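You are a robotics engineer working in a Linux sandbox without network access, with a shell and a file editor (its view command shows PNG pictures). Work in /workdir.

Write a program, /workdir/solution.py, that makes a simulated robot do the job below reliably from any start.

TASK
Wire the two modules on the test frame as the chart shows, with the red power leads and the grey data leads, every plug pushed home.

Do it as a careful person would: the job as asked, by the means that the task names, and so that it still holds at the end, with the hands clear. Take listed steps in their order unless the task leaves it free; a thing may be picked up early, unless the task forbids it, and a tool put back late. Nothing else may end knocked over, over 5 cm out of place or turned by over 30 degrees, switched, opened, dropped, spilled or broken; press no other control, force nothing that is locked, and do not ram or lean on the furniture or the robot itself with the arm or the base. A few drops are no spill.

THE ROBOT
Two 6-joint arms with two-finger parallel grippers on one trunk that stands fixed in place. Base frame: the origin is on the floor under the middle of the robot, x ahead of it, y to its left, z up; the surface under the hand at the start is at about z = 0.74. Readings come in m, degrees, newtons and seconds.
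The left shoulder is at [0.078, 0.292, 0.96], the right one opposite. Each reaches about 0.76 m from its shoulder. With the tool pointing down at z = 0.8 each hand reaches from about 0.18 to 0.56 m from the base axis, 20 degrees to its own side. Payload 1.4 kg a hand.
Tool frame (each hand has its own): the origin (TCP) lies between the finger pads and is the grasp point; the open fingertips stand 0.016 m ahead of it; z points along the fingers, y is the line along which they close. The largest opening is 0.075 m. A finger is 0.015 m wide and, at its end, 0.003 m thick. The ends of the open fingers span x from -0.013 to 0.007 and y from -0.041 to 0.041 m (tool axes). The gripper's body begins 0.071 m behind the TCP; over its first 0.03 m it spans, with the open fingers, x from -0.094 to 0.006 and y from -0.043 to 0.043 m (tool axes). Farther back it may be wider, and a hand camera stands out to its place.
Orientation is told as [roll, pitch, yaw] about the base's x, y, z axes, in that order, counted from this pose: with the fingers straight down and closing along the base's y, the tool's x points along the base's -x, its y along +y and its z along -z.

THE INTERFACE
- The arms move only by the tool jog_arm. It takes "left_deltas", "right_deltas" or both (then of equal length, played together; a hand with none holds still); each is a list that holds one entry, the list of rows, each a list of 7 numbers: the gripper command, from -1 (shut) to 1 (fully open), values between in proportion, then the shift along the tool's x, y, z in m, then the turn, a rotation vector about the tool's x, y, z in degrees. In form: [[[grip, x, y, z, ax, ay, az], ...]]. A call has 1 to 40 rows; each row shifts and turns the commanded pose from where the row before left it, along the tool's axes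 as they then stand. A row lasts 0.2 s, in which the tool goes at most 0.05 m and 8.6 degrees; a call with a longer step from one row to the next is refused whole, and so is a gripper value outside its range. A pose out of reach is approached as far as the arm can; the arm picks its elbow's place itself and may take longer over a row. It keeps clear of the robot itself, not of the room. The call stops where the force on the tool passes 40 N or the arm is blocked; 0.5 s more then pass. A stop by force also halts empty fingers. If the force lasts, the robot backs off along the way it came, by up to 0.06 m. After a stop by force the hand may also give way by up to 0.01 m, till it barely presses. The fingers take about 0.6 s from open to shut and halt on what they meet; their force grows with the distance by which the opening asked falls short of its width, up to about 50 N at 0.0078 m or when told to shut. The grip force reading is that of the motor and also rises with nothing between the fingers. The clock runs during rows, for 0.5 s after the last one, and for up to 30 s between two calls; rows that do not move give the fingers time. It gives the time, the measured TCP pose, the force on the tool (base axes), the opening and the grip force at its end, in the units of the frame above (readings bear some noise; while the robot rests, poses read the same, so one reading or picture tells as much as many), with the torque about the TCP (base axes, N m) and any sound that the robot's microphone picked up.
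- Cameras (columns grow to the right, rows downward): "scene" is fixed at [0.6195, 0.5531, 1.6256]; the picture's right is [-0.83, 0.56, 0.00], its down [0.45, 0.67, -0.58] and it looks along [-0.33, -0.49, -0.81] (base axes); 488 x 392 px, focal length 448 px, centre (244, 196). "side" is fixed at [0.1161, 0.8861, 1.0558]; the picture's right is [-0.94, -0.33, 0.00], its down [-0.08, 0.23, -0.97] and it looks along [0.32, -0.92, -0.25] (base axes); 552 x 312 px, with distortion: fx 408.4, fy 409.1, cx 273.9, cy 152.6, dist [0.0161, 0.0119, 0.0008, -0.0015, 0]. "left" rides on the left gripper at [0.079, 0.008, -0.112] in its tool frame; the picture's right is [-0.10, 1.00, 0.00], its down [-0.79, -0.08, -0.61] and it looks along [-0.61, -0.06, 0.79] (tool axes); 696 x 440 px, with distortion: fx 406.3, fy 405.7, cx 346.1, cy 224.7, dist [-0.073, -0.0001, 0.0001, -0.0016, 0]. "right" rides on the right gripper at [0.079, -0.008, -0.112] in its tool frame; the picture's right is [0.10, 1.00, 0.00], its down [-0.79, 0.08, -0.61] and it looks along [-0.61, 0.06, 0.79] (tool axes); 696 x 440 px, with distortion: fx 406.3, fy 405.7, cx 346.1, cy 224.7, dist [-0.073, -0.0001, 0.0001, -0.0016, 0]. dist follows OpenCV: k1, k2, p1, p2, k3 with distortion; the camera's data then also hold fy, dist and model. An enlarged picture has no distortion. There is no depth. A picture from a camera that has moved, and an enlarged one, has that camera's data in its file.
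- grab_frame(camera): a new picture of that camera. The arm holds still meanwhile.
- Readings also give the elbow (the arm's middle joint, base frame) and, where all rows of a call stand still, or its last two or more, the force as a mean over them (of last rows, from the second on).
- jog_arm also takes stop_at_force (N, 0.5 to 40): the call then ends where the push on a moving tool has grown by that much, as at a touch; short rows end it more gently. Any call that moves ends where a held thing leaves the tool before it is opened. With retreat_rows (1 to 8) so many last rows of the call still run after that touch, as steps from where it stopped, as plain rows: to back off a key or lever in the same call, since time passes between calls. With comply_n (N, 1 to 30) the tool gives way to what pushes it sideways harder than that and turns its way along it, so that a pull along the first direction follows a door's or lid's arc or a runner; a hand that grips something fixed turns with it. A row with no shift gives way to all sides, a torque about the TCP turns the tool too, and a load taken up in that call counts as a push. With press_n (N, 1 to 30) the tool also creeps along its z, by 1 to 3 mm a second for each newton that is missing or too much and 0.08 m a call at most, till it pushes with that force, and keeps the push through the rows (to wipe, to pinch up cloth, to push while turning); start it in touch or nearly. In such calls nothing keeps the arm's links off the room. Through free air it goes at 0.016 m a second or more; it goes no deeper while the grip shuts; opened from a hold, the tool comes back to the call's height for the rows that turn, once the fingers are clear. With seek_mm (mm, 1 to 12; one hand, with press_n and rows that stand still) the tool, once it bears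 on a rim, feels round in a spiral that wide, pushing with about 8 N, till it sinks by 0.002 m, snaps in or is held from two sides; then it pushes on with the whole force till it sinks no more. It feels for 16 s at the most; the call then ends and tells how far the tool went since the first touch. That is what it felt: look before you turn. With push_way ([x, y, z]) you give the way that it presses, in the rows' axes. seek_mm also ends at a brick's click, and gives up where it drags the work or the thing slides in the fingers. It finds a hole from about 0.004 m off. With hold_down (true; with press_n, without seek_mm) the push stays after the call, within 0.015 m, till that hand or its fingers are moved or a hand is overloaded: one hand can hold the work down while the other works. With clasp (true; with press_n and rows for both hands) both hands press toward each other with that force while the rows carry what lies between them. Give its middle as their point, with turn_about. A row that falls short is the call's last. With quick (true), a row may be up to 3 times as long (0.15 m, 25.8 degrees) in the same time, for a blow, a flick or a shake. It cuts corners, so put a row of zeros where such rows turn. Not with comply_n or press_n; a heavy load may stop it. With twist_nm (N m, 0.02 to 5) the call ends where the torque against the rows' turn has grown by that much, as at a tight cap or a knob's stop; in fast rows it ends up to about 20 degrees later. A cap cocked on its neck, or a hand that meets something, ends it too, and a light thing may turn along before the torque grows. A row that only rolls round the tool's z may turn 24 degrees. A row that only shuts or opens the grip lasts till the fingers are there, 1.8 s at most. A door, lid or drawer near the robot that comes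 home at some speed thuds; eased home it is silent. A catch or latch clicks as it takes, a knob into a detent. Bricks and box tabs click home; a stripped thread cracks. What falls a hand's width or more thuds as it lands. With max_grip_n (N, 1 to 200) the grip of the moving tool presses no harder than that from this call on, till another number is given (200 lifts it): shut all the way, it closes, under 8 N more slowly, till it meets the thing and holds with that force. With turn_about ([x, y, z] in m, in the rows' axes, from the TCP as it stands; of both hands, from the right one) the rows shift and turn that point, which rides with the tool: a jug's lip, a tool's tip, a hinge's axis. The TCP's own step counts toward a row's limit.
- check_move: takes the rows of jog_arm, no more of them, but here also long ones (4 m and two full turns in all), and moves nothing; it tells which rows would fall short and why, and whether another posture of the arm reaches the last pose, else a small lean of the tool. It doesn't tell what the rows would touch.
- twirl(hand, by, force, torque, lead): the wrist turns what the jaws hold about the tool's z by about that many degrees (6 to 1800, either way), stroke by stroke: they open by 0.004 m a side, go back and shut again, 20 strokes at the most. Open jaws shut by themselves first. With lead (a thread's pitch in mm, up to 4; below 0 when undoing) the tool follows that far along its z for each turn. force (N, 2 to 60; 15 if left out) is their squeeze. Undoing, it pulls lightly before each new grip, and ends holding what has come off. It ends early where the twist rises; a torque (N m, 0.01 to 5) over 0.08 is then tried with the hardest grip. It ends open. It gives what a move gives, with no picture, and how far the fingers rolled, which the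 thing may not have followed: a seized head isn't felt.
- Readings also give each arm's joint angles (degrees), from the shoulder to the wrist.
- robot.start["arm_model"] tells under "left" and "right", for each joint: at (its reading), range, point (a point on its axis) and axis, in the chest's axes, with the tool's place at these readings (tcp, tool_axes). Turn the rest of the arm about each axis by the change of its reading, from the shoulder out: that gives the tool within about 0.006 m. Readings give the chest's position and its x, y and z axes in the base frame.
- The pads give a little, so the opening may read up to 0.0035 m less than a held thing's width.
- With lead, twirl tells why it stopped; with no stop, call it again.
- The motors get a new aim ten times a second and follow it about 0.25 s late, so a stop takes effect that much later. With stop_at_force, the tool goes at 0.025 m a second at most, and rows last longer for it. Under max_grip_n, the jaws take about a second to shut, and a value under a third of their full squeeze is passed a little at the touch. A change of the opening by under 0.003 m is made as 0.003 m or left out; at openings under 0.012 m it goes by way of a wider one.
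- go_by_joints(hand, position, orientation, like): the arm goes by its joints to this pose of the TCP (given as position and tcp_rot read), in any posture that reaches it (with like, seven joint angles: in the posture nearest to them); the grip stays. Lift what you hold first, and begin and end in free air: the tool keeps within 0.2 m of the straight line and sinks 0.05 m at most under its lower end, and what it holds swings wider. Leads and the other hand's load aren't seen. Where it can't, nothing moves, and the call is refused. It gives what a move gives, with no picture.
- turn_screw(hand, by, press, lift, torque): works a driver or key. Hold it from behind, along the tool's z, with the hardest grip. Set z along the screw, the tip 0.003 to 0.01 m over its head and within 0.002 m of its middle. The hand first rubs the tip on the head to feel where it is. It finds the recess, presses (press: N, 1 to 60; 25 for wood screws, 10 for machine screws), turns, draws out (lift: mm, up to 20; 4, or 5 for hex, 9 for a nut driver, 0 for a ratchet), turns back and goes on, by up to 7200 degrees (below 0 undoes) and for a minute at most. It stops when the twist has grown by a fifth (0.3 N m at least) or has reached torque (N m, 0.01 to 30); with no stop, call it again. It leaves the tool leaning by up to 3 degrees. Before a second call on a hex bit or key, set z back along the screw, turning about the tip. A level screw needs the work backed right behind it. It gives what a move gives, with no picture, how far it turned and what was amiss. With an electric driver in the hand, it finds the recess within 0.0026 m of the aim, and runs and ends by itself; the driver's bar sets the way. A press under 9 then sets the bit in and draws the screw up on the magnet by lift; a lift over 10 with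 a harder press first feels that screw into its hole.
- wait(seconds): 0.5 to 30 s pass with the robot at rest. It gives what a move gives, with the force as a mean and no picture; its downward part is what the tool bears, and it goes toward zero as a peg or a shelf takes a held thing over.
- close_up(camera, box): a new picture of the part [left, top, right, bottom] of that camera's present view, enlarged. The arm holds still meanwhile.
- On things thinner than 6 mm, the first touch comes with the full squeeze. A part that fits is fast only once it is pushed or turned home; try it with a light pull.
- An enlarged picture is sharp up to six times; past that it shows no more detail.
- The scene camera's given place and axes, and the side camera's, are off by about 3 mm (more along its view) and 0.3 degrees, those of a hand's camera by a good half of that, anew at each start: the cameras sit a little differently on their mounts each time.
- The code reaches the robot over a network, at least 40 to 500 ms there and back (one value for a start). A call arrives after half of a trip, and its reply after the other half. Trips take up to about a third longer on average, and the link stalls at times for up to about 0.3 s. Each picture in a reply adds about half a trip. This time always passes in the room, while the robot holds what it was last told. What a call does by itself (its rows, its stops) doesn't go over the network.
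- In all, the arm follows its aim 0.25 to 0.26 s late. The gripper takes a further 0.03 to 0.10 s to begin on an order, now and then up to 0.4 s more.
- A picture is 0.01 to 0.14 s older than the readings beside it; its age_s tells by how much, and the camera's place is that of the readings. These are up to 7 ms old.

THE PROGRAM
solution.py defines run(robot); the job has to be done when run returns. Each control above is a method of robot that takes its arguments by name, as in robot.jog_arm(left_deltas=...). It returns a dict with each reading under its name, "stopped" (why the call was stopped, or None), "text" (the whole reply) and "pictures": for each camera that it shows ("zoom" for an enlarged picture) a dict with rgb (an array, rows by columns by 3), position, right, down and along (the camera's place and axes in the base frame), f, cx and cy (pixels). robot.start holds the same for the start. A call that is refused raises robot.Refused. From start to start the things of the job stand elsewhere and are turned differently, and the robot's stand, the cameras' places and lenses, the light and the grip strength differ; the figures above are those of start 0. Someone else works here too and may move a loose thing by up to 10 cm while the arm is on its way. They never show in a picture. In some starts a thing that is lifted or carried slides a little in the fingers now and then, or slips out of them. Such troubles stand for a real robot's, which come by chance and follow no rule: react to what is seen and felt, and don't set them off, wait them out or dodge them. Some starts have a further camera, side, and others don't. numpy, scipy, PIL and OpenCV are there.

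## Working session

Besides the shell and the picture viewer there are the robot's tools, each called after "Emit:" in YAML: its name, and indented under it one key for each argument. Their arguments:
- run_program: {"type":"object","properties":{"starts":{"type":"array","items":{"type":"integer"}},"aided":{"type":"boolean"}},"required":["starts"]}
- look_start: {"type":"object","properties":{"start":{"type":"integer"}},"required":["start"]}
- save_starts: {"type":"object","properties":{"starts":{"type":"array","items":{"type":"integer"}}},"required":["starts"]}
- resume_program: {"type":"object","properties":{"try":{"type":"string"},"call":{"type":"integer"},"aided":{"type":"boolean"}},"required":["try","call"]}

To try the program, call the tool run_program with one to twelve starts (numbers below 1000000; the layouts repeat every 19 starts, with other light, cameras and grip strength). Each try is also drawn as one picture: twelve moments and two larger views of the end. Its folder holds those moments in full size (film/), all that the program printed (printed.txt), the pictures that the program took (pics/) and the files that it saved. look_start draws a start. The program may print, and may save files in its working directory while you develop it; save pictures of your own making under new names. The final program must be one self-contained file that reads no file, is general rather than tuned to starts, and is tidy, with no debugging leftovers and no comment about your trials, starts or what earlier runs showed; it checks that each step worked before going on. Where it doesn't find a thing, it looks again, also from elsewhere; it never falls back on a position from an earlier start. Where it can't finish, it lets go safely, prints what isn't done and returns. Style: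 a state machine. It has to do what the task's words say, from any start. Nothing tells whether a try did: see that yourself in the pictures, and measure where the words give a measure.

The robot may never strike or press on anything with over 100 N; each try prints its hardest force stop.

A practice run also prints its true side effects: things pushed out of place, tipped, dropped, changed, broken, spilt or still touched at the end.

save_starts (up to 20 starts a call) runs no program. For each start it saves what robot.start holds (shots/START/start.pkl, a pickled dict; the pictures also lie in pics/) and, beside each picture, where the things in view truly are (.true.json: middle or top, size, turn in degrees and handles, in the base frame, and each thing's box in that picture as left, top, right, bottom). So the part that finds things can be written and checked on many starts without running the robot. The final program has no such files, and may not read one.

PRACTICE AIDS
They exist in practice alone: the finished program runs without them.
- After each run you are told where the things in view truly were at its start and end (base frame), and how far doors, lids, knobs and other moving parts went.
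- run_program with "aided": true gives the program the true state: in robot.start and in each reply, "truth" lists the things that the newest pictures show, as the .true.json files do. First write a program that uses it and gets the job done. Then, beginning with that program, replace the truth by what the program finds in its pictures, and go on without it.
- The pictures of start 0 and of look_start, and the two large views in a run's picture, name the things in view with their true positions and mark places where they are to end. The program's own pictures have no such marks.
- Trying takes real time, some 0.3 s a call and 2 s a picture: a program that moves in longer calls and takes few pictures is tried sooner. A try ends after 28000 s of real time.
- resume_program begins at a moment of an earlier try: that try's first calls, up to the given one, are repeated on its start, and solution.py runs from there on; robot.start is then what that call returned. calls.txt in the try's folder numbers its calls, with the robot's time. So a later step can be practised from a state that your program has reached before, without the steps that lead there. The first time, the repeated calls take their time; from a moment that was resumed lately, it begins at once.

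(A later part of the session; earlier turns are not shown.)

View /workdir/w/a.png

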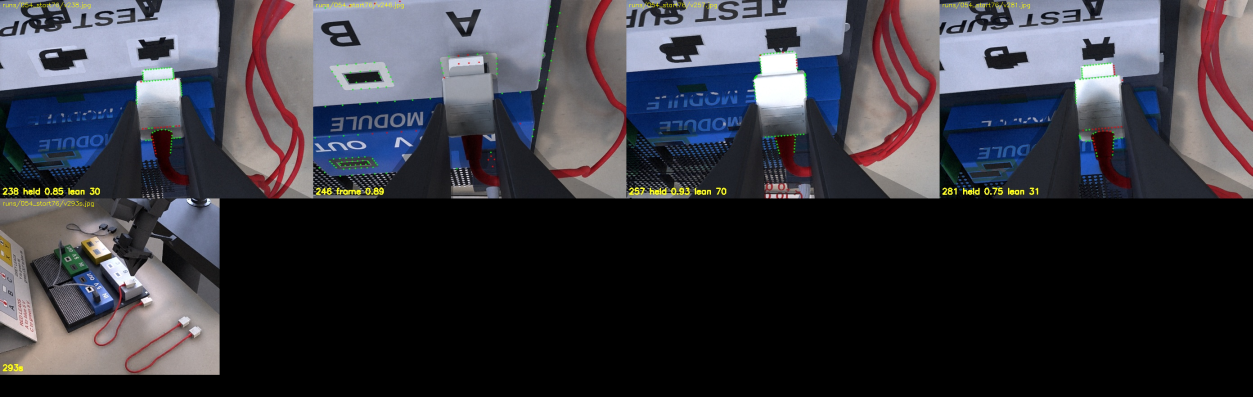

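```bash
cd /workdir; wc -l src/*; cat w/build.sh; cat w/b; cat src/10_base.py src/20_shapes.py src/30_view.py
```

```text
   89 src/10_base.py
  195 src/20_shapes.py
  183 src/30_view.py
  136 src/40_arm.py
   92 src/50_rig.py
   68 src/60_sight.py
  311 src/70_plugs.py
  109 src/80_find.py
  641 src/90_job.py
 1824 total
#!/bin/bash
# build.sh [experiment.py] : concatenates the sources (plus an experiment) into solution.py
cd /workdir; cat src/[0-9]*.py > w/lib.py; cat w/lib.py $@ > solution.py; python3 -m pyflakes solution.py 2>/dev/null; python3 -c "import ast;ast.parse(open('/workdir/solution.py').read())"
#!/bin/bash
# b [run call] : builds the development version, resumed from a saved state if given (run = '043')
cd /workdir; w/build.sh w/spy.py w/dev.py $EXTRA
if [ -n "$1" ]; then echo "RESUME=('$1',$2)" >> solution.py; fi
import functools
import itertools

import cv2
import numpy as np
from scipy.spatial.distance import cdist
from scipy.spatial.transform import Rotation

MM = 1e-3
DEG = np.pi / 180
X, Y, Z = np.eye(3)
TABLE_Z = 0.74
HANDS = ("left", "right")
SIDE = {"left": 1, "right": -1}


# ---------------------------------------------------------------- poses (4 x 4 matrices)

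def skew(v):
    return np.array([[0, -v[2], v[1]], [v[2], 0, -v[0]], [-v[1], v[0], 0]])


def turn(vector):
    """Rotation matrix of a rotation vector."""
    angle = np.linalg.norm(vector)
    if angle < 1e-12:
        return np.eye(3)
    k = skew(vector / angle)
    return np.eye(3) + np.sin(angle) * k + (1 - np.cos(angle)) * k @ k


def pose(rotation=np.eye(3), place=(0, 0, 0)):
    result = np.eye(4)
    result[:3, :3], result[:3, 3] = rotation, place
    return result


def shift(x, y, z):
    return pose(place=(x, y, z))


def inverse(t):
    return pose(t[:3, :3].T, -t[:3, :3].T @ t[:3, 3])


def apply(t, points):
    return np.asarray(points) @ t[:3, :3].T + t[:3, 3]


def from_step(step):
    """Pose of a step: a rotation vector, then a shift."""
    return pose(turn(step[:3]), step[3:])


def step_between(a, b):
    """The step from pose a to pose b, in a's axes."""
    t = inverse(a) @ b
    return np.r_[Rotation.from_matrix(t[:3, :3]).as_rotvec(), t[:3, 3]]


def gap(a, b):
    """Distance and angle between two poses."""
    step = step_between(a, b)
    return np.linalg.norm(step[3:]), np.linalg.norm(step[:3])


def adjoint(t):
    """Carries small steps from the axes of t to those that t is given in."""
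    r = t[:3, :3]
    return np.block([[r, np.zeros((3, 3))], [skew(t[:3, 3]) @ r, r]])


def between(a, b, part):
    return a @ from_step(step_between(a, b) * part)


def spread(degrees, millimetres):
    """Covariance of a step with these standard deviations."""
    return np.diag(np.r_[np.ones(3) * degrees * DEG, np.ones(3) * millimetres * MM] ** 2)


def unit(vectors):
    return vectors / (np.linalg.norm(vectors, axis=-1, keepdims=True) + 1e-12)


def tool_axes(roll, pitch, yaw):
    return Rotation.from_euler("xyz", [roll, pitch, yaw], degrees=True).as_matrix() @ np.diag([-1.0, 1, -1])


# ---------------------------------------------------------------- the things' shapes (mm)

# The test frame's axes: origin on the table under the middle of the near row of sockets,
# x towards the modules, y to the left.
BOXES = {  # x from, x to, y from, y to, top
    "supply": (-40, 22, -5, 155, 40),
    "sender": (-40, 22, -152.5, -37.5, 34),
    "blue": (60, 122, 7, 157, 36),
    "green": (60, 122, -157, -7, 36),
}
PLATE = (-57, 205, -168, 168, 6)
PANELS = (122, 198, -157, 157, 20)
# The robot's own platform, which overhangs the table, and the shoulders on it.
ROBOT_AXES = shift(0, 0, TABLE_Z + 70 * MM)
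PLATFORM = (-300, 168, -450, 450, 42)
SHOULDERS = [(0, 122, y - 35, y + 35, 195) for y in (-292, 292)]
SOCKETS = {  # kind, place
    "A": ("power", (0, 123, 40)),
    "B": ("power", (0, 75, 40)),
    "C": ("power", (0, 27, 40)),
    "X": ("data", (0, -69, 34)),
    "Y": ("data", (0, -121, 34)),
    "blue IN": ("data", (100, 130, 36)),
    "blue 5 V": ("power", (100, 82, 36)),
    "blue OUT": ("data", (100, 34, 36)),
    "green IN": ("data", (100, -34, 36)),
    "green 5 V": ("power", (100, -82, 36)),
    "green OUT": ("data", (100, -130, 36)),
}
# A plug's axes: origin in the middle of its body, y across its width, z along its nose.
BODY = {"power": np.array([6.5, 10, 12]), "data": np.array([6.5, 13, 12])}  # half sizes
NOSE = {"power": np.array([3.25, 7, 4]), "data": np.array([3.0, 10, 4])}
NOSE_MIDDLE = np.array([0, 0, 16])
BODY_ROUNDING, NOSE_ROUNDING = 1.25, 0.35
BOOT_RADII, BOOT_LENGTH = (4.5, 3.0), 10


def edge_points(start, end, outward, contrast, weight, spacing):
    """Points along an edge. Columns: place (m), direction, outward normal, contrast, weight.

    The contrast is 1 where the outer side is brighter, -1 where it is darker, 0 if unknown.
    """
    start, end = np.array(start, float), np.array(end, float)
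    count = max(2, round(np.linalg.norm(end - start) / spacing))
    places = start + np.outer((np.arange(count) + 0.5) / count, end - start)
    return np.c_[places * MM, np.tile([*unit(end - start), *outward, contrast, weight], (count, 1))]


def rectangle_points(x0, x1, y0, y1, z, contrast, weight, corner, spacing):
    sides = [((x0, y0 + corner), (x0, y1 - corner), -X), ((x1, y0 + corner), (x1, y1 - corner), X),
             ((x0 + corner, y0), (x1 - corner, y0), -Y), ((x0 + corner, y1), (x1 - corner, y1), Y)]
    return np.vstack([edge_points((*a, z), (*b, z), out, contrast, weight, spacing) for a, b, out in sides])


def frame_outline():
    parts = []
    for kind, (x, y, z) in SOCKETS.values():
        if kind == "power":
            parts.append(rectangle_points(x - 9.05, x + 9.05, y - 12.05, y + 12.05, z, -1, 1, 2, 4))
            parts.append(rectangle_points(x - 3.7, x + 3.7, y - 7.6, y + 7.6, z, 1, 0.3, 1, 4))
        else:
            parts.append(rectangle_points(x - 9, x + 9, y - 15, y + 15, z, 1 if x == 0 else 0, 1, 2, 4))
            parts.append(rectangle_points(x - 3.2, x + 3.2, y - 10.3, y + 10.3, z, 1, 0.3, 1, 4))
    for x0, x1, y0, y1, z in BOXES.values():
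        parts.append(rectangle_points(x0, x1 - 0.6, y0 + 0.3, y1 - 0.3, z, 0, 0.15, 4, 9))
    plate = rectangle_points(*PLATE, 1, 0.15, 4, 9)
    return np.vstack(parts + [plate[plate[:, 0] < 0.1]])


FRAME_OUTLINE = frame_outline()


def finger_outline(opening):
    """Edges of both finger tips as the hand's camera sees them, in the tool's axes."""
    corners = [((-16.8, 0.4, 5.2), (-7.7, 0.4, 15.1), -Y), ((-4.9, 0.3, 16.3), (2.1, 0.3, 16.5), -Y),
               ((5.4, 0.5, 15.0), (5.8, 2.5, 15.3), Z), ((5.0, 3.7, 12.7), (4.1, 8.5, -10.5), Y),
               ((4.8, 9.7, -14.8), (5.4, 14.2, -27.2), Y)]
    parts = []
    for side in (-1, 1):
        for a, b, outward in corners:
            ends = [(np.array(p) + (0, opening / 2 / MM, 0)) * (1, side, 1) for p in (a, b)]
            parts.append(edge_points(*ends, outward * (1, side, 1), 0, 1, 1.5))
    return np.vstack(parts)


def hidden_by_box(eye, points, low, high):
    """For each point, whether the box lies between it and the eye."""
    sight = points - eye
    sight[np.abs(sight) < 1e-9] = 1e-9
    a, b = (low - eye) / sight, (high - eye) / sight
    enters, leaves = np.minimum(a, b).max(-1), np.maximum(a, b).min(-1)
    return (enters < leaves) & (enters < 1) & (leaves > 0)


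def box_edges(middle, half, rounding, spacing):
    """Points on a rounded box's twelve edges, with their directions and their two faces' normals."""
    rows, inner = [], half - rounding
    for axis, u, v in itertools.product(range(3), (-1, 1), (-1, 1)):
        along, first, second = np.eye(3)[axis], u * np.eye(3)[axis - 1], v * np.eye(3)[axis - 2]
        count = max(2, round(2 * inner[axis] / spacing))
        for s in ((np.arange(count) + 0.5) / count * 2 - 1) * (inner[axis] - 0.4):
            rows.append([middle + s * along + (first + second) * inner, along, first, second])
    return np.array(rows)


def box_outline(edges, rounding, eye):
    """The edges of a rounded box that face the eye: place, direction, normal, and whether on its rim."""
    places, along, first, second = edges.transpose(1, 0, 2)
    facing = [((eye - places) * face).sum(1) for face in (first, second)]
    rim = facing[0] * facing[1] <= 0
    normal = unit(np.cross(places - eye, along))
    normal *= np.sign((normal * (first + second)).sum(1) + 1e-9)[:, None]
    places = places + rounding * np.where(rim[:, None], normal, unit(first + second))
    crease = np.minimum(*facing) > 0.2 * np.linalg.norm(eye)
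    return np.c_[places, along, normal, rim][rim | crease]


def boot_outline(eye):
    """The sides of the cable's boot and the far half of its foot, as box_outline gives them."""
    toward = unit(eye * (1, 1, 0))
    side, rows = np.cross(Z, toward), []
    for sign, part in itertools.product((-1, 1), np.linspace(0.1, 0.9, 7)):
        radius = BOOT_RADII[0] + part * (BOOT_RADII[1] - BOOT_RADII[0])
        rows.append([*(sign * radius * side - Z * (12 + part * BOOT_LENGTH)), *Z, *(sign * side), 1])
    if eye[2] < -0.25 * np.linalg.norm(eye):
        for angle in np.linspace(-1.1, 1.1, 7):
            outward = np.cos(angle) * toward + np.sin(angle) * side
            rows.append([*(BOOT_RADII[0] * outward - Z * 12), *np.cross(Z, outward), *outward, 1])
    return np.array(rows)


def box_corners(x0, x1, y0, y1, z0, z1):
    return np.array(list(itertools.product((x0, x1), (y0, y1), (z0, z1))), float) * MM


class Shape:
    """A plug's shape. Edgewise, it is turned a quarter round its nose, so that y lies across its thickness."""

    def __init__(self, kind, edgewise):
        order = [1, 0, 2] if edgewise else [0, 1, 2]
        self.kind, self.edgewise = kind, edgewise
        self.body, self.nose = BODY[kind][order], NOSE[kind][order]
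        self.width = 2 * self.body[1] * MM
        self.hinge = self.body * (1, 0, -1) * MM  # the corner about which it turns in a light grip
        self.body_edges = box_edges(np.zeros(3), self.body, BODY_ROUNDING, 1.3)
        self.nose_edges = box_edges(NOSE_MIDDLE, self.nose, NOSE_ROUNDING, 1.3)
        signs = box_corners(-1, 1, -1, 1, -1, 1)
        self.hulls = [signs * self.body, signs * self.nose + NOSE_MIDDLE * MM, box_corners(-4, 4, -4, 4, -22, -12)]
        self.corners = np.vstack(self.hulls[:2])
        self.skin = np.vstack([self.corners, self.body_edges[::4, 0] * MM])

    def outline(self, eye, contrast=0):
        """The plug's edges as seen from a point given in its own axes; the contrast is that of its rim."""
        eye, body, nose = eye / MM, self.body, self.nose
        shell = box_outline(self.body_edges, BODY_ROUNDING, eye)
        shell = shell[~hidden_by_box(eye, shell[:, :3], np.array([-4, -4, -24]), np.array([4, 4, -12.5]))]
        shell = shell[~hidden_by_box(eye, shell[:, :3], NOSE_MIDDLE - nose, NOSE_MIDDLE + nose)]
        tip = box_outline(self.nose_edges, NOSE_ROUNDING, eye)
        rest = np.vstack([tip[tip[:, 2] > 13], boot_outline(eye)])
        points = np.vstack([shell, rest[~hidden_by_box(eye, rest[:, :3], 0.3 - body, body - 0.3)]])
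        rim = points[:, 9]
        return np.c_[points[:, :3] * MM, points[:, 3:9], contrast * rim * (points[:, 2] > -11.9), 0.25 + 0.75 * rim]


SHAPES = {(kind, edgewise): Shape(kind, edgewise) for kind in BODY for edgewise in (False, True)}

# The hand, in the tool's axes. A finger is given by levels: z, x from, x to, thickness.
FINGER = np.array([(16, -6, 5, 3.2), (5, -16.8, 5.2, 5.7), (-10, -26, 5.5, 9), (-28, -45, 6, 15), (-53, -93, 7, 38),
                   (-72, -94, 7, 42)])
PALM, CAMERA, WRIST = (-94, 8, -85, 85, -95, -68), (52, 106, -30, 30, -140, -92), (-82, -4, -40, 40, -240, -95)


def finger_level(level, opening, side):
    z, back, front, thickness = level * MM
    return np.array([(x, side * (opening / 2 + out), z) for x in (back, front) for out in (0, thickness)])


def gripper_hulls(opening):
    """Convex parts of the fingers and the palm."""
    return [box_corners(*PALM)] + [np.vstack([finger_level(level, opening, side) for level in pair])
                                   for side in (-1, 1) for pair in zip(FINGER, FINGER[1:])]


@functools.lru_cache
def hand_points(opening):
    """Points all over the hand, close enough together to stand for it."""
    points = []
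    for z, side in itertools.product(np.arange(16, -72, -2.0), (-1, 1)):
        level = np.array([np.interp(-z, -FINGER[:, 0], column) for column in FINGER.T])
        a, b, c, d = finger_level(level, opening, side)
        points += [np.linspace(a, b, 4), np.linspace(b, d, 9), c[None]]
    for x0, x1, y0, y1, z0, z1 in (PALM, CAMERA, WRIST):
        grid = itertools.product(np.linspace(x0, x1, 7), np.linspace(y0, y1, 9), np.linspace(z0, z1, 4))
        points.append(np.array(list(grid)) * MM)
    return np.vstack(points)
# ---------------------------------------------------------------- pictures and edge fitting

def given_camera_pose(picture):
    u, _, vt = np.linalg.svd(np.array([picture["right"], picture["down"], picture["along"]], float).T)
    return pose(u @ vt, picture["position"])


def sample(image, pixels):
    """Interpolates an image at an array of pixel places."""
    grid = (pixels - 0.5).astype(np.float32).reshape(len(pixels), -1, 2)
    values = cv2.remap(image, grid[..., 0], grid[..., 1], cv2.INTER_LINEAR, borderMode=cv2.BORDER_REPLICATE)
    return values.reshape(pixels.shape[:-1] + image.shape[2:])


class View:
    """A picture with its lens and the best known pose of its camera."""

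    def __init__(self, picture, camera_pose=None):
        self.rgb = np.asarray(picture["rgb"], np.float32)
        self.height, self.width = self.rgb.shape[:2]
        self.pose = given_camera_pose(picture) if camera_pose is None else camera_pose
        self.focal = np.array([picture["f"], picture.get("fy", picture["f"])], float)
        self.centre = np.array([picture["cx"], picture["cy"]], float)
        self.distortion = np.array(picture.get("dist", np.zeros(5)), float)
        self.blocked = np.zeros((self.height, self.width), np.float32)

    @property
    def eye(self):
        return self.pose[:3, 3]

    def depth(self, points):
        return (np.asarray(points) - self.eye) @ self.pose[:3, 2]

    def project(self, points):
        local = (np.asarray(points) - self.eye) @ self.pose[:3, :3]
        flat = local[..., :2] / np.maximum(local[..., 2:], 1e-3)
        if self.distortion.any():
            k1, k2, p1, p2, k3 = self.distortion
            x, y = flat[..., 0], flat[..., 1]
            r = np.minimum(x * x + y * y, 2.0)
            gain = 1 + r * (k1 + r * (k2 + r * k3))
            flat = np.stack([x * gain + 2 * p1 * x * y + p2 * (r + 2 * x * x),
                             y * gain + 2 * p2 * x * y + p1 * (r + 2 * y * y)], -1)
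        return flat * self.focal + self.centre

    def rays(self, pixels):
        lens = np.array([[self.focal[0], 0, self.centre[0]], [0, self.focal[1], self.centre[1]], [0, 0, 1]])
        flat = cv2.undistortPoints(np.array(pixels, float).reshape(-1, 1, 2), lens, self.distortion)[:, 0]
        return unit(np.c_[flat, np.ones(len(flat))] @ self.pose[:3, :3].T)

    def shows(self, points, margin=2):
        """Which points lie in the picture and clear of what is known to block it."""
        pixels = self.project(points)
        inside = (pixels > margin).all(-1) & (pixels < (self.width - margin, self.height - margin)).all(-1)
        if self.eye[0] < PLATFORM[1] * MM:
            inside &= ~hidden_by_box(self.eye, points, *apply(ROBOT_AXES, box_corners(*PLATFORM[:4], 0, PLATFORM[4])[::7]))
        return inside & (self.depth(points) > 0.03) & (sample(self.blocked, pixels) < 0.5)

    def block(self, points, margin=0):
        """Marks the convex hull of these points as not to be looked at."""
        hull = cv2.convexHull(np.clip(self.project(points), -9000, 9000).astype(np.int32))
        cv2.fillConvexPoly(self.blocked, hull, 1.0)
        if margin:
            cv2.polylines(self.blocked, [hull], True, 1.0, int(2 * margin))

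    def box_round(self, points):
        """A part of the picture, of the picture's shape, that holds these points."""
        pixels, size = self.project(points), np.array([self.width, self.height])
        half = size / 2 * np.clip((np.ptp(pixels, axis=0) / size).max(), 1 / 6, 1)
        middle = np.clip((pixels.min(0) + pixels.max(0)) / 2, half, size - half)
        return [round(float(value)) for value in (*(middle - half), *(middle + half))]

    def from_above(self, low, high, z, step):
        """The picture laid on a level rectangle (rows along x), which cells it shows, and their places."""
        x, y = np.meshgrid(*(np.arange(a, b, step) for a, b in zip(low, high)), indexing="ij")
        places = np.dstack([x, y, np.full_like(x, z)])
        return sample(self.rgb, self.project(places)), self.shows(places), places

    def outline_in_picture(self, outline, where):
        """The outline's shown points, their pixels, and their normals and tangents (per mm) there."""
        outline = outline[self.shows(apply(where, outline[:, :3]))]
        pixels = self.project(apply(where, outline[:, :3]))
        tangents = self.project(apply(where, outline[:, :3] + outline[:, 3:6] * MM)) - pixels
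        outward = self.project(apply(where, outline[:, :3] + outline[:, 6:9] * MM)) - pixels
        normals = unit(tangents[:, ::-1] * (-1, 1))
        return outline, pixels, normals * np.sign((normals * outward).sum(1))[:, None], tangents

    def find_edges(self, pixels, normals, tangents, contrast, reach):
        """Offset along each normal to the likeliest edge within reach, and whether there is one."""
        offsets = np.arange(-reach - 1.5, reach + 1.51, 0.5)
        sideways = np.linspace(-0.8, 0.8, 7)
        grid = (pixels[:, None, None] + offsets[:, None, None] * normals[:, None, None]
                + sideways[:, None] * tangents[:, None, None])
        profile = sample(self.rgb, grid).mean(2)
        profile = (profile[:, :-2] + profile[:, 1:-1] + profile[:, 2:]) / 3
        slope, offsets = profile[:, 4:] - profile[:, :-4], offsets[3:-3]
        strength = np.linalg.norm(slope, axis=2) * (contrast[:, None] * slope.sum(2) >= 0)
        peak = (strength[:, 1:-1] >= strength[:, :-2]) & (strength[:, 1:-1] > strength[:, 2:])
        score = peak * np.sqrt(strength[:, 1:-1]) * np.exp(-(offsets[1:-1] / reach) ** 2)
        rows, best = np.arange(len(pixels)), score.argmax(1) + 1
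        before, top, after = (strength[rows, best + k] for k in (-1, 0, 1))
        fine = 0.25 * (before - after) / np.minimum(before - 2 * top + after, -1e-6)
        found = (score.max(1) > 0) & (top > 2.5 + 0.03 * profile[rows, best + 2].mean(1))
        return offsets[best] + np.clip(fine, -0.5, 0.5), found


class Fit:
    """The pose at which an outline lies best on a view's edges, given a start and its covariance.

    outline(eye) gives the edge points for an eye in the thing's axes. information and pull
    describe what the picture alone says about a step from that pose; support is the share
    of the shown edge that was found, and amount its weight.
    """

    def __init__(self, view, outline, start, covariance, reaches, expected=None, noise=1.0):
        expected = start if expected is None else expected
        prior = np.linalg.inv(covariance)
        self.pose, self.information, self.pull = start, np.zeros((6, 6)), np.zeros(6)
        self.support = self.amount = 0.0
        for reach in reaches:
            points = outline(apply(inverse(self.pose), view.eye))
            if view.shows(apply(self.pose, points[:, :3])).sum() < 8:
                self.support = self.amount = 0.0
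                return
            points, pixels, normals, tangents = view.outline_in_picture(points, self.pose)
            offsets, found = view.find_edges(pixels, normals, tangents, points[:, 9], reach)
            targets = pixels + offsets[:, None] * normals
            places, width = points[:, :3], max(0.7, reach / 3)
            for _ in range(3):
                pixels = view.project(apply(self.pose, places))
                errors = ((targets - pixels) * normals).sum(1)
                slopes = np.stack([((view.project(apply(self.pose, places + 1e-5 * axis)) - pixels)
                                    * normals).sum(1) / 1e-5 for axis in np.eye(3)], 1)
                jacobian = np.c_[np.cross(places, slopes), slopes]
                weights = found * points[:, 10] / (1 + (errors / width) ** 2) ** 2 / noise ** 2
                self.information = jacobian.T @ (jacobian * weights[:, None])
                self.pull = jacobian.T @ (weights * errors)
                step = np.linalg.solve(self.information + prior,
                                       self.pull + prior @ step_between(self.pose, expected))
                self.pose = self.pose @ from_step(step)
                self.pull = self.pull - self.information @ step
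            self.points, self.agrees = points, found & (np.abs(errors) < 1.3 * width)
            self.amount = (self.agrees * points[:, 10]).sum()
            self.support = self.amount / points[:, 10].sum()
        self.covariance = np.linalg.inv(self.information + prior)


def edge_maps(view, blur, margin):
    """For each of twelve directions, how much of a clean edge across it each pixel shows (0 to 1)."""
    level = cv2.GaussianBlur(np.log(view.rgb + 12), (0, 0), blur)
    grey = level.mean(2, keepdims=True)
    level = np.dstack([grey, (level - grey) * 1.5])
    gx, gy = (cv2.Sobel(level, -1, *order) * blur / 3.2 for order in ((1, 0), (0, 1)))
    xx, yy, xy = (gx * gx).sum(2), (gy * gy).sum(2), (gx * gy).sum(2)
    size = np.sqrt(xx + yy) + 1e-6
    weight = np.minimum(size / 0.25, 1) ** 0.7 * (1 - view.blocked) / size ** 2
    maps = [np.maximum(weight * ((xx - yy) * np.cos(angle) + 2 * xy * np.sin(angle) - 0.3 * size ** 2) / 0.7, 0)
            for angle in np.arange(12) * np.pi / 6]
    return np.pad(np.array(maps, np.float32), ((0, 0), (margin, margin), (margin, margin)))


def best_slide(view, outline, candidates, reach, blur, count=1):
    """Slides the outline, at each candidate pose, over the picture; gives the best (score, pose) pairs."""
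    margin, stride = int(reach) + 2, max(1, int(blur * 1.2))
    maps = edge_maps(view, blur, margin)
    line = np.arange(-(int(reach) // stride), int(reach) // stride + 1) * stride
    slides = np.stack(np.meshgrid(line, line), -1).reshape(-1, 2)
    jumps, results = slides @ (1, maps.shape[2]), []
    for where in candidates:
        points = outline(apply(inverse(where), view.eye))
        points = points[points[:, 10] > 0.2]
        if view.shows(apply(where, points[:, :3])).sum() < 8:
            continue
        points, pixels, normals, _ = view.outline_in_picture(points, where)
        thin = slice(None, None, 1 + len(points) // 200)
        weights, pixels, normals = points[thin, 10].astype(np.float32), pixels[thin], normals[thin]
        layers = np.round(np.arctan2(normals[:, 1], normals[:, 0]) * 12 / np.pi).astype(int) % 12
        at = np.ravel_multi_index((layers, *(pixels.astype(int) + margin).T[::-1]), maps.shape)
        scores = maps.ravel()[at + jumps[:, None]] @ weights / (weights.sum() + 10)
        best = scores.argmax()
        swing = turn(np.cross(*view.rays([pixels.mean(0), pixels.mean(0) + slides[best]])))
        results.append((scores[best], pose(swing, view.eye - swing @ view.eye) @ where))
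    return sorted(results, key=lambda result: -result[0])[:count]
```

```bash
cd /workdir; cat src/40_arm.py src/50_rig.py
```

```text
# ---------------------------------------------------------------- the arms

class Arm:
    """An arm's kinematics, and the errors of its readings as learnt from pictures of the test frame.

    The errors are: joint offsets (6), sag of the joints under the hand's weight (6), a step
    of the arm's base (6) and a step of the hand (6).
    """

    JOINTS = [0, 1, 3, 4, 5, 6]
    ERROR_SPREAD = np.r_[np.array([2, 2, 2, 4, 3, 3]) * DEG, np.array([0.01, 3, 3, 12, 3, 3]) * DEG,
                         np.full(3, 0.7 * DEG), np.full(3, 16 * MM), np.full(3, 0.25 * DEG), np.full(3, 4 * MM)]
    UNEXPLAINED = spread(0.12, 0.35)
    STIFFNESS = np.array([400, 350, 350, 15, 12.5, 12.5])  # of the joints, N m a radian
    LEAST_BEND = 42 * DEG  # of the elbow; a straighter arm doesn't follow its commands
    FLEX = 1 / 6000  # of the links, m a newton

    def __init__(self, hand, start):
        model = start["arm_model"][hand]
        chest = pose(np.array(start["chest axes"], float).T, start["chest position"])
        self.hand, self.grip = hand, 1.0
        self.rest = np.array(model["at"])[self.JOINTS] * DEG
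        self.limits = np.array(model["range"])[self.JOINTS] * DEG
        self.limits[2, 0] = self.LEAST_BEND
        self.pivots = apply(chest, np.array(model["point"])[self.JOINTS])
        self.axes = unit(np.array(model["axis"], float)[self.JOINTS]) @ chest[:3, :3].T
        self.update(start)
        self.rest_pose = self.command = self.reading
        self.lens = start["pictures"][hand]
        self.given_mount = inverse(self.reading) @ given_camera_pose(self.lens)
        self.mount = self.given_mount
        self.errors, self.covariance = np.zeros(24), np.diag(self.ERROR_SPREAD ** 2)
        self.sightings = []

    def update(self, reply):
        name = self.hand
        self.reading = pose(tool_axes(*reply[name + "_tcp_rot"]), reply[name + "_position"])
        self.joints = np.array(reply[name + "_joint angles"])[self.JOINTS] * DEG
        self.opening = reply[name + "_opening"]
        self.force = np.array(reply[name + "_ft_force"])

    def chain(self, joints):
        """The tool's pose as it would read at these joint angles, and the joints' pivots and axes."""
        rotation, offset, pivots, axes = np.eye(3), np.zeros(3), [], []
        for pivot, axis, angle in zip(self.pivots, self.axes, joints - self.rest):
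            pivots.append(rotation @ pivot + offset)
            axes.append(rotation @ axis)
            swing = turn(axes[-1] * angle)
            rotation, offset = swing @ rotation, swing @ (offset - pivots[-1]) + pivots[-1]
        return pose(rotation, offset) @ self.rest_pose, np.array(pivots), np.array(axes)

    def camera_at(self, joints, reading):
        """The camera's true pose at a reading, and how a step of it (base axes) depends on the errors."""
        plain, pivots, axes = self.chain(joints)
        weights = [(apply(plain, (-0.045, 0, -0.11)), 1.0, 6), (pivots[3], 0.7, 3), (pivots[2], 0.8, 2)]
        torques = sum(mass * (np.cross(at - pivots, -Z) * axes).sum(1) * (np.arange(6) < carriers)
                      for at, mass, carriers in weights)
        torques[1:3] -= (0.6, 0.35)
        bent, pivots, axes = self.chain(joints + self.errors[:6] + self.errors[6:12] * torques)
        hand = from_step(self.errors[12:18]) @ bent @ inverse(plain) @ reading @ from_step(self.errors[18:])
        by_joint = np.c_[axes, np.cross(pivots, axes)].T
        return hand @ self.given_mount, np.hstack([by_joint, by_joint * torques, np.eye(6), adjoint(hand)])

    def tool_at(self, joints, reading):
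        return self.camera_at(joints, reading)[0] @ inverse(self.mount)

    @property
    def tool(self):
        return self.tool_at(self.joints, self.reading)

    @property
    def camera(self):
        return self.camera_at(self.joints, self.reading)[0]

    def doubt(self, thing):
        """Covariance of a fixed thing's pose, in its own axes, as this arm's camera would see it."""
        camera, jacobian = self.camera_at(self.joints, self.reading)
        jacobian, own = adjoint(inverse(thing)) @ jacobian, adjoint(inverse(thing) @ camera)
        return jacobian @ self.covariance @ jacobian.T + 4 * own @ self.UNEXPLAINED @ own.T

    def learn(self, view, fit, frame):
        """Refits the errors with one more sighting of the test frame."""
        seen = inverse(view.pose) @ fit.pose
        own = adjoint(inverse(seen))
        soften = np.linalg.inv(np.eye(6) + fit.information @ own @ self.UNEXPLAINED @ own.T)
        self.sightings.append((self.joints, self.reading, seen, soften @ fit.information, soften @ fit.pull))
        for _ in range(3 if len(self.sightings) < 6 else 1):
            information, pull = np.diag(self.ERROR_SPREAD ** -2), -self.errors / self.ERROR_SPREAD ** 2
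            for joints, reading, seen, weight, offset in self.sightings:
                camera, jacobian = self.camera_at(joints, reading)
                jacobian = adjoint(inverse(frame)) @ jacobian
                information += jacobian.T @ weight @ jacobian
                pull += jacobian.T @ (weight @ step_between(camera @ seen, frame) - offset)
            self.covariance = np.linalg.inv(information)
            self.errors = self.errors + self.covariance @ pull

    def wind_up(self, force, point):
        """How the command has to move (base axes) for the soft joints to press with a force at a point of the hand."""
        plain, pivots, axes = self.chain(self.joints)
        torques = np.cross(axes, apply(plain, point) - pivots) @ force
        return pose(place=force * self.FLEX) @ self.chain(self.joints + torques / self.STIFFNESS)[0] @ inverse(plain)

    def solve(self, reading, joints):
        """Joint angles for a reading, and their least margin to a limit (negative: out of reach)."""
        for _ in range(30):
            now, pivots, axes = self.chain(joints)
            step = step_between(now, reading)
            error = np.r_[0.2 * now[:3, :3] @ step[:3], now[:3, :3] @ step[3:]]
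            if np.linalg.norm(error) < 2e-4:
                return joints, np.minimum(joints - self.limits[:, 0], self.limits[:, 1] - joints).min()
            jacobian = np.c_[0.2 * axes, np.cross(axes, now[:3, 3] - pivots)].T
            change = np.linalg.solve(jacobian.T @ jacobian + 2e-5 * np.eye(6), jacobian.T @ error)
            joints = joints + change * min(1, 0.4 / np.abs(change).max())
        return joints, -1.0

    def aim(self, tool, joints=None):
        """The reading, joint angles and joint margin at which the tool truly has this pose."""
        joints, reading = self.rest if joints is None else joints, tool
        for _ in range(3):
            reading = reading @ inverse(self.tool_at(joints, reading)) @ tool
            joints, margin = self.solve(reading, joints)
        return reading, joints, margin

    def eased(self, reading, joints):
        """The reading, its joint angles and margin, leaning outward where the arm or the wrist needs it."""
        for _ in range(10):
            found, margin = self.solve(reading, joints)
            stretched = margin == -1 or found[2] < self.LEAST_BEND + DEG
            excess = 4 * DEG if stretched else found[3] - (self.limits[3, 1] - 1.5 * DEG)
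            if excess < 0:
                break
            axis = unit(np.cross(reading[:3, 3] - self.pivots[0], Z))
            reading = pose(turn(axis * (excess + 0.3 * DEG)) @ reading[:3, :3], reading[:3, 3])
        return reading, found, margin


# ---------------------------------------------------------------- moving and looking

STILL = np.zeros(6)


class Rig:
    """The robot's controls, in terms of true poses."""

    def __init__(self, robot):
        self.robot = robot
        self.arms = {hand: Arm(hand, robot.start) for hand in HANDS}
        self.heard = ""

    def other(self, arm):
        return self.arms[HANDS[arm.hand == "left"]]

    def jog(self, arm, steps, **options):
        """Plays the steps, in as many calls as it takes; gives why they were stopped, or None."""
        for first in range(0, len(steps), 40):
            rows = [[arm.grip, *map(float, step[3:]), *map(float, step[:3] / DEG)] for step in steps[first:first + 40]]
            reply = self.robot.jog_arm(**{arm.hand + "_deltas": [rows]}, **options)
            self.heard += str(reply.get("heard") or "")
            for each in self.arms.values():
                each.update(reply)
            arm.command = functools.reduce(np.matmul, map(from_step, steps[first:first + 40]), arm.command)
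            if reply["stopped"]:
                arm.command = arm.reading
                return reply["stopped"]
        return None

    def follow(self, arm, readings, stride, swing, **options):
        """Goes from the first of these readings through the others, by at most stride (m) and swing a row."""
        steps = []
        for here, there in zip(readings, readings[1:]):
            distance, angle = gap(here, there)
            count = int(max(1, np.ceil(distance / stride), np.ceil(angle / swing)))
            stations = [between(here, there, k / count) for k in range(count + 1)]
            steps += [step_between(a, b) for a, b in zip(stations, stations[1:])]
        return self.jog(arm, steps, **options)

    def move(self, arm, *tools, stride=0.01, swing=5 * DEG, **options):
        """Takes the tool through these poses on straight lines."""
        readings, joints = [arm.reading], arm.joints
        for tool in tools:
            reading, joints, _ = arm.eased(arm.aim(tool, joints)[0], joints)
            readings.append(reading)
        return self.follow(arm, readings, stride, swing, **options)

    def sweep(self, arm, *tools, stride=0.03, **options):
        """Takes the tool through these poses, turning the joints evenly in between."""
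        readings, joints = [arm.reading], arm.joints
        for tool in tools:
            reading, goal, margin = arm.eased(arm.aim(tool)[0], arm.rest)
            if margin < 0:
                return "out of reach"
            distance, angle = gap(readings[-1], reading)
            count = int(max(1, np.ceil(1.15 * distance / stride), np.ceil(np.abs(goal - joints).max() / (7 * DEG)),
                            np.ceil(angle / (7 * DEG))))
            readings += [arm.chain(joints + (goal - joints) * k / count)[0] for k in range(1, count + 1)]
            joints = goal
        return self.follow(arm, readings, 0.048, 8.4 * DEG, **options)

    def press(self, arm, point, way, force):
        """Goes down by the way, presses straight down with a point of the hand, and lets up again."""
        arm.command = arm.reading
        lowered = shift(0, 0, -way) @ arm.reading
        ramp = [arm.wind_up(-Z * force * part, point) @ lowered for part in np.linspace(0, 1, 9)]
        descent = [between(arm.reading, lowered, part) for part in (0, 0.25, 0.5, 0.75)]
        if not self.follow(arm, descent + ramp, 0.02, 5 * DEG):
            self.follow(arm, [arm.command, arm.reading], 0.012, 3 * DEG)

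    def set_opening(self, arm, opening, **options):
        arm.grip = float(np.clip(opening / 0.0375 - 1, -1, 1))
        return self.jog(arm, [STILL] * 3, **options)

    def picture(self, camera, box=None):
        if box is None:
            return self.robot.grab_frame(camera=camera)["pictures"][camera]
        return self.robot.close_up(camera=camera, box=box)["pictures"]["zoom"]

    def look(self, arm, points=None, blocking=True):
        """A view from this arm's camera, enlarged to the given points."""
        box = None if points is None else View(arm.lens, arm.camera).box_round(points)
        picture = self.picture(arm.hand, box)
        arm.reading = given_camera_pose(picture) @ inverse(arm.given_mount)
        view = View(picture, arm.camera)
        if blocking:
            for hull in gripper_hulls(arm.opening):
                view.block(apply(arm.tool, hull), 3)
        return view
```

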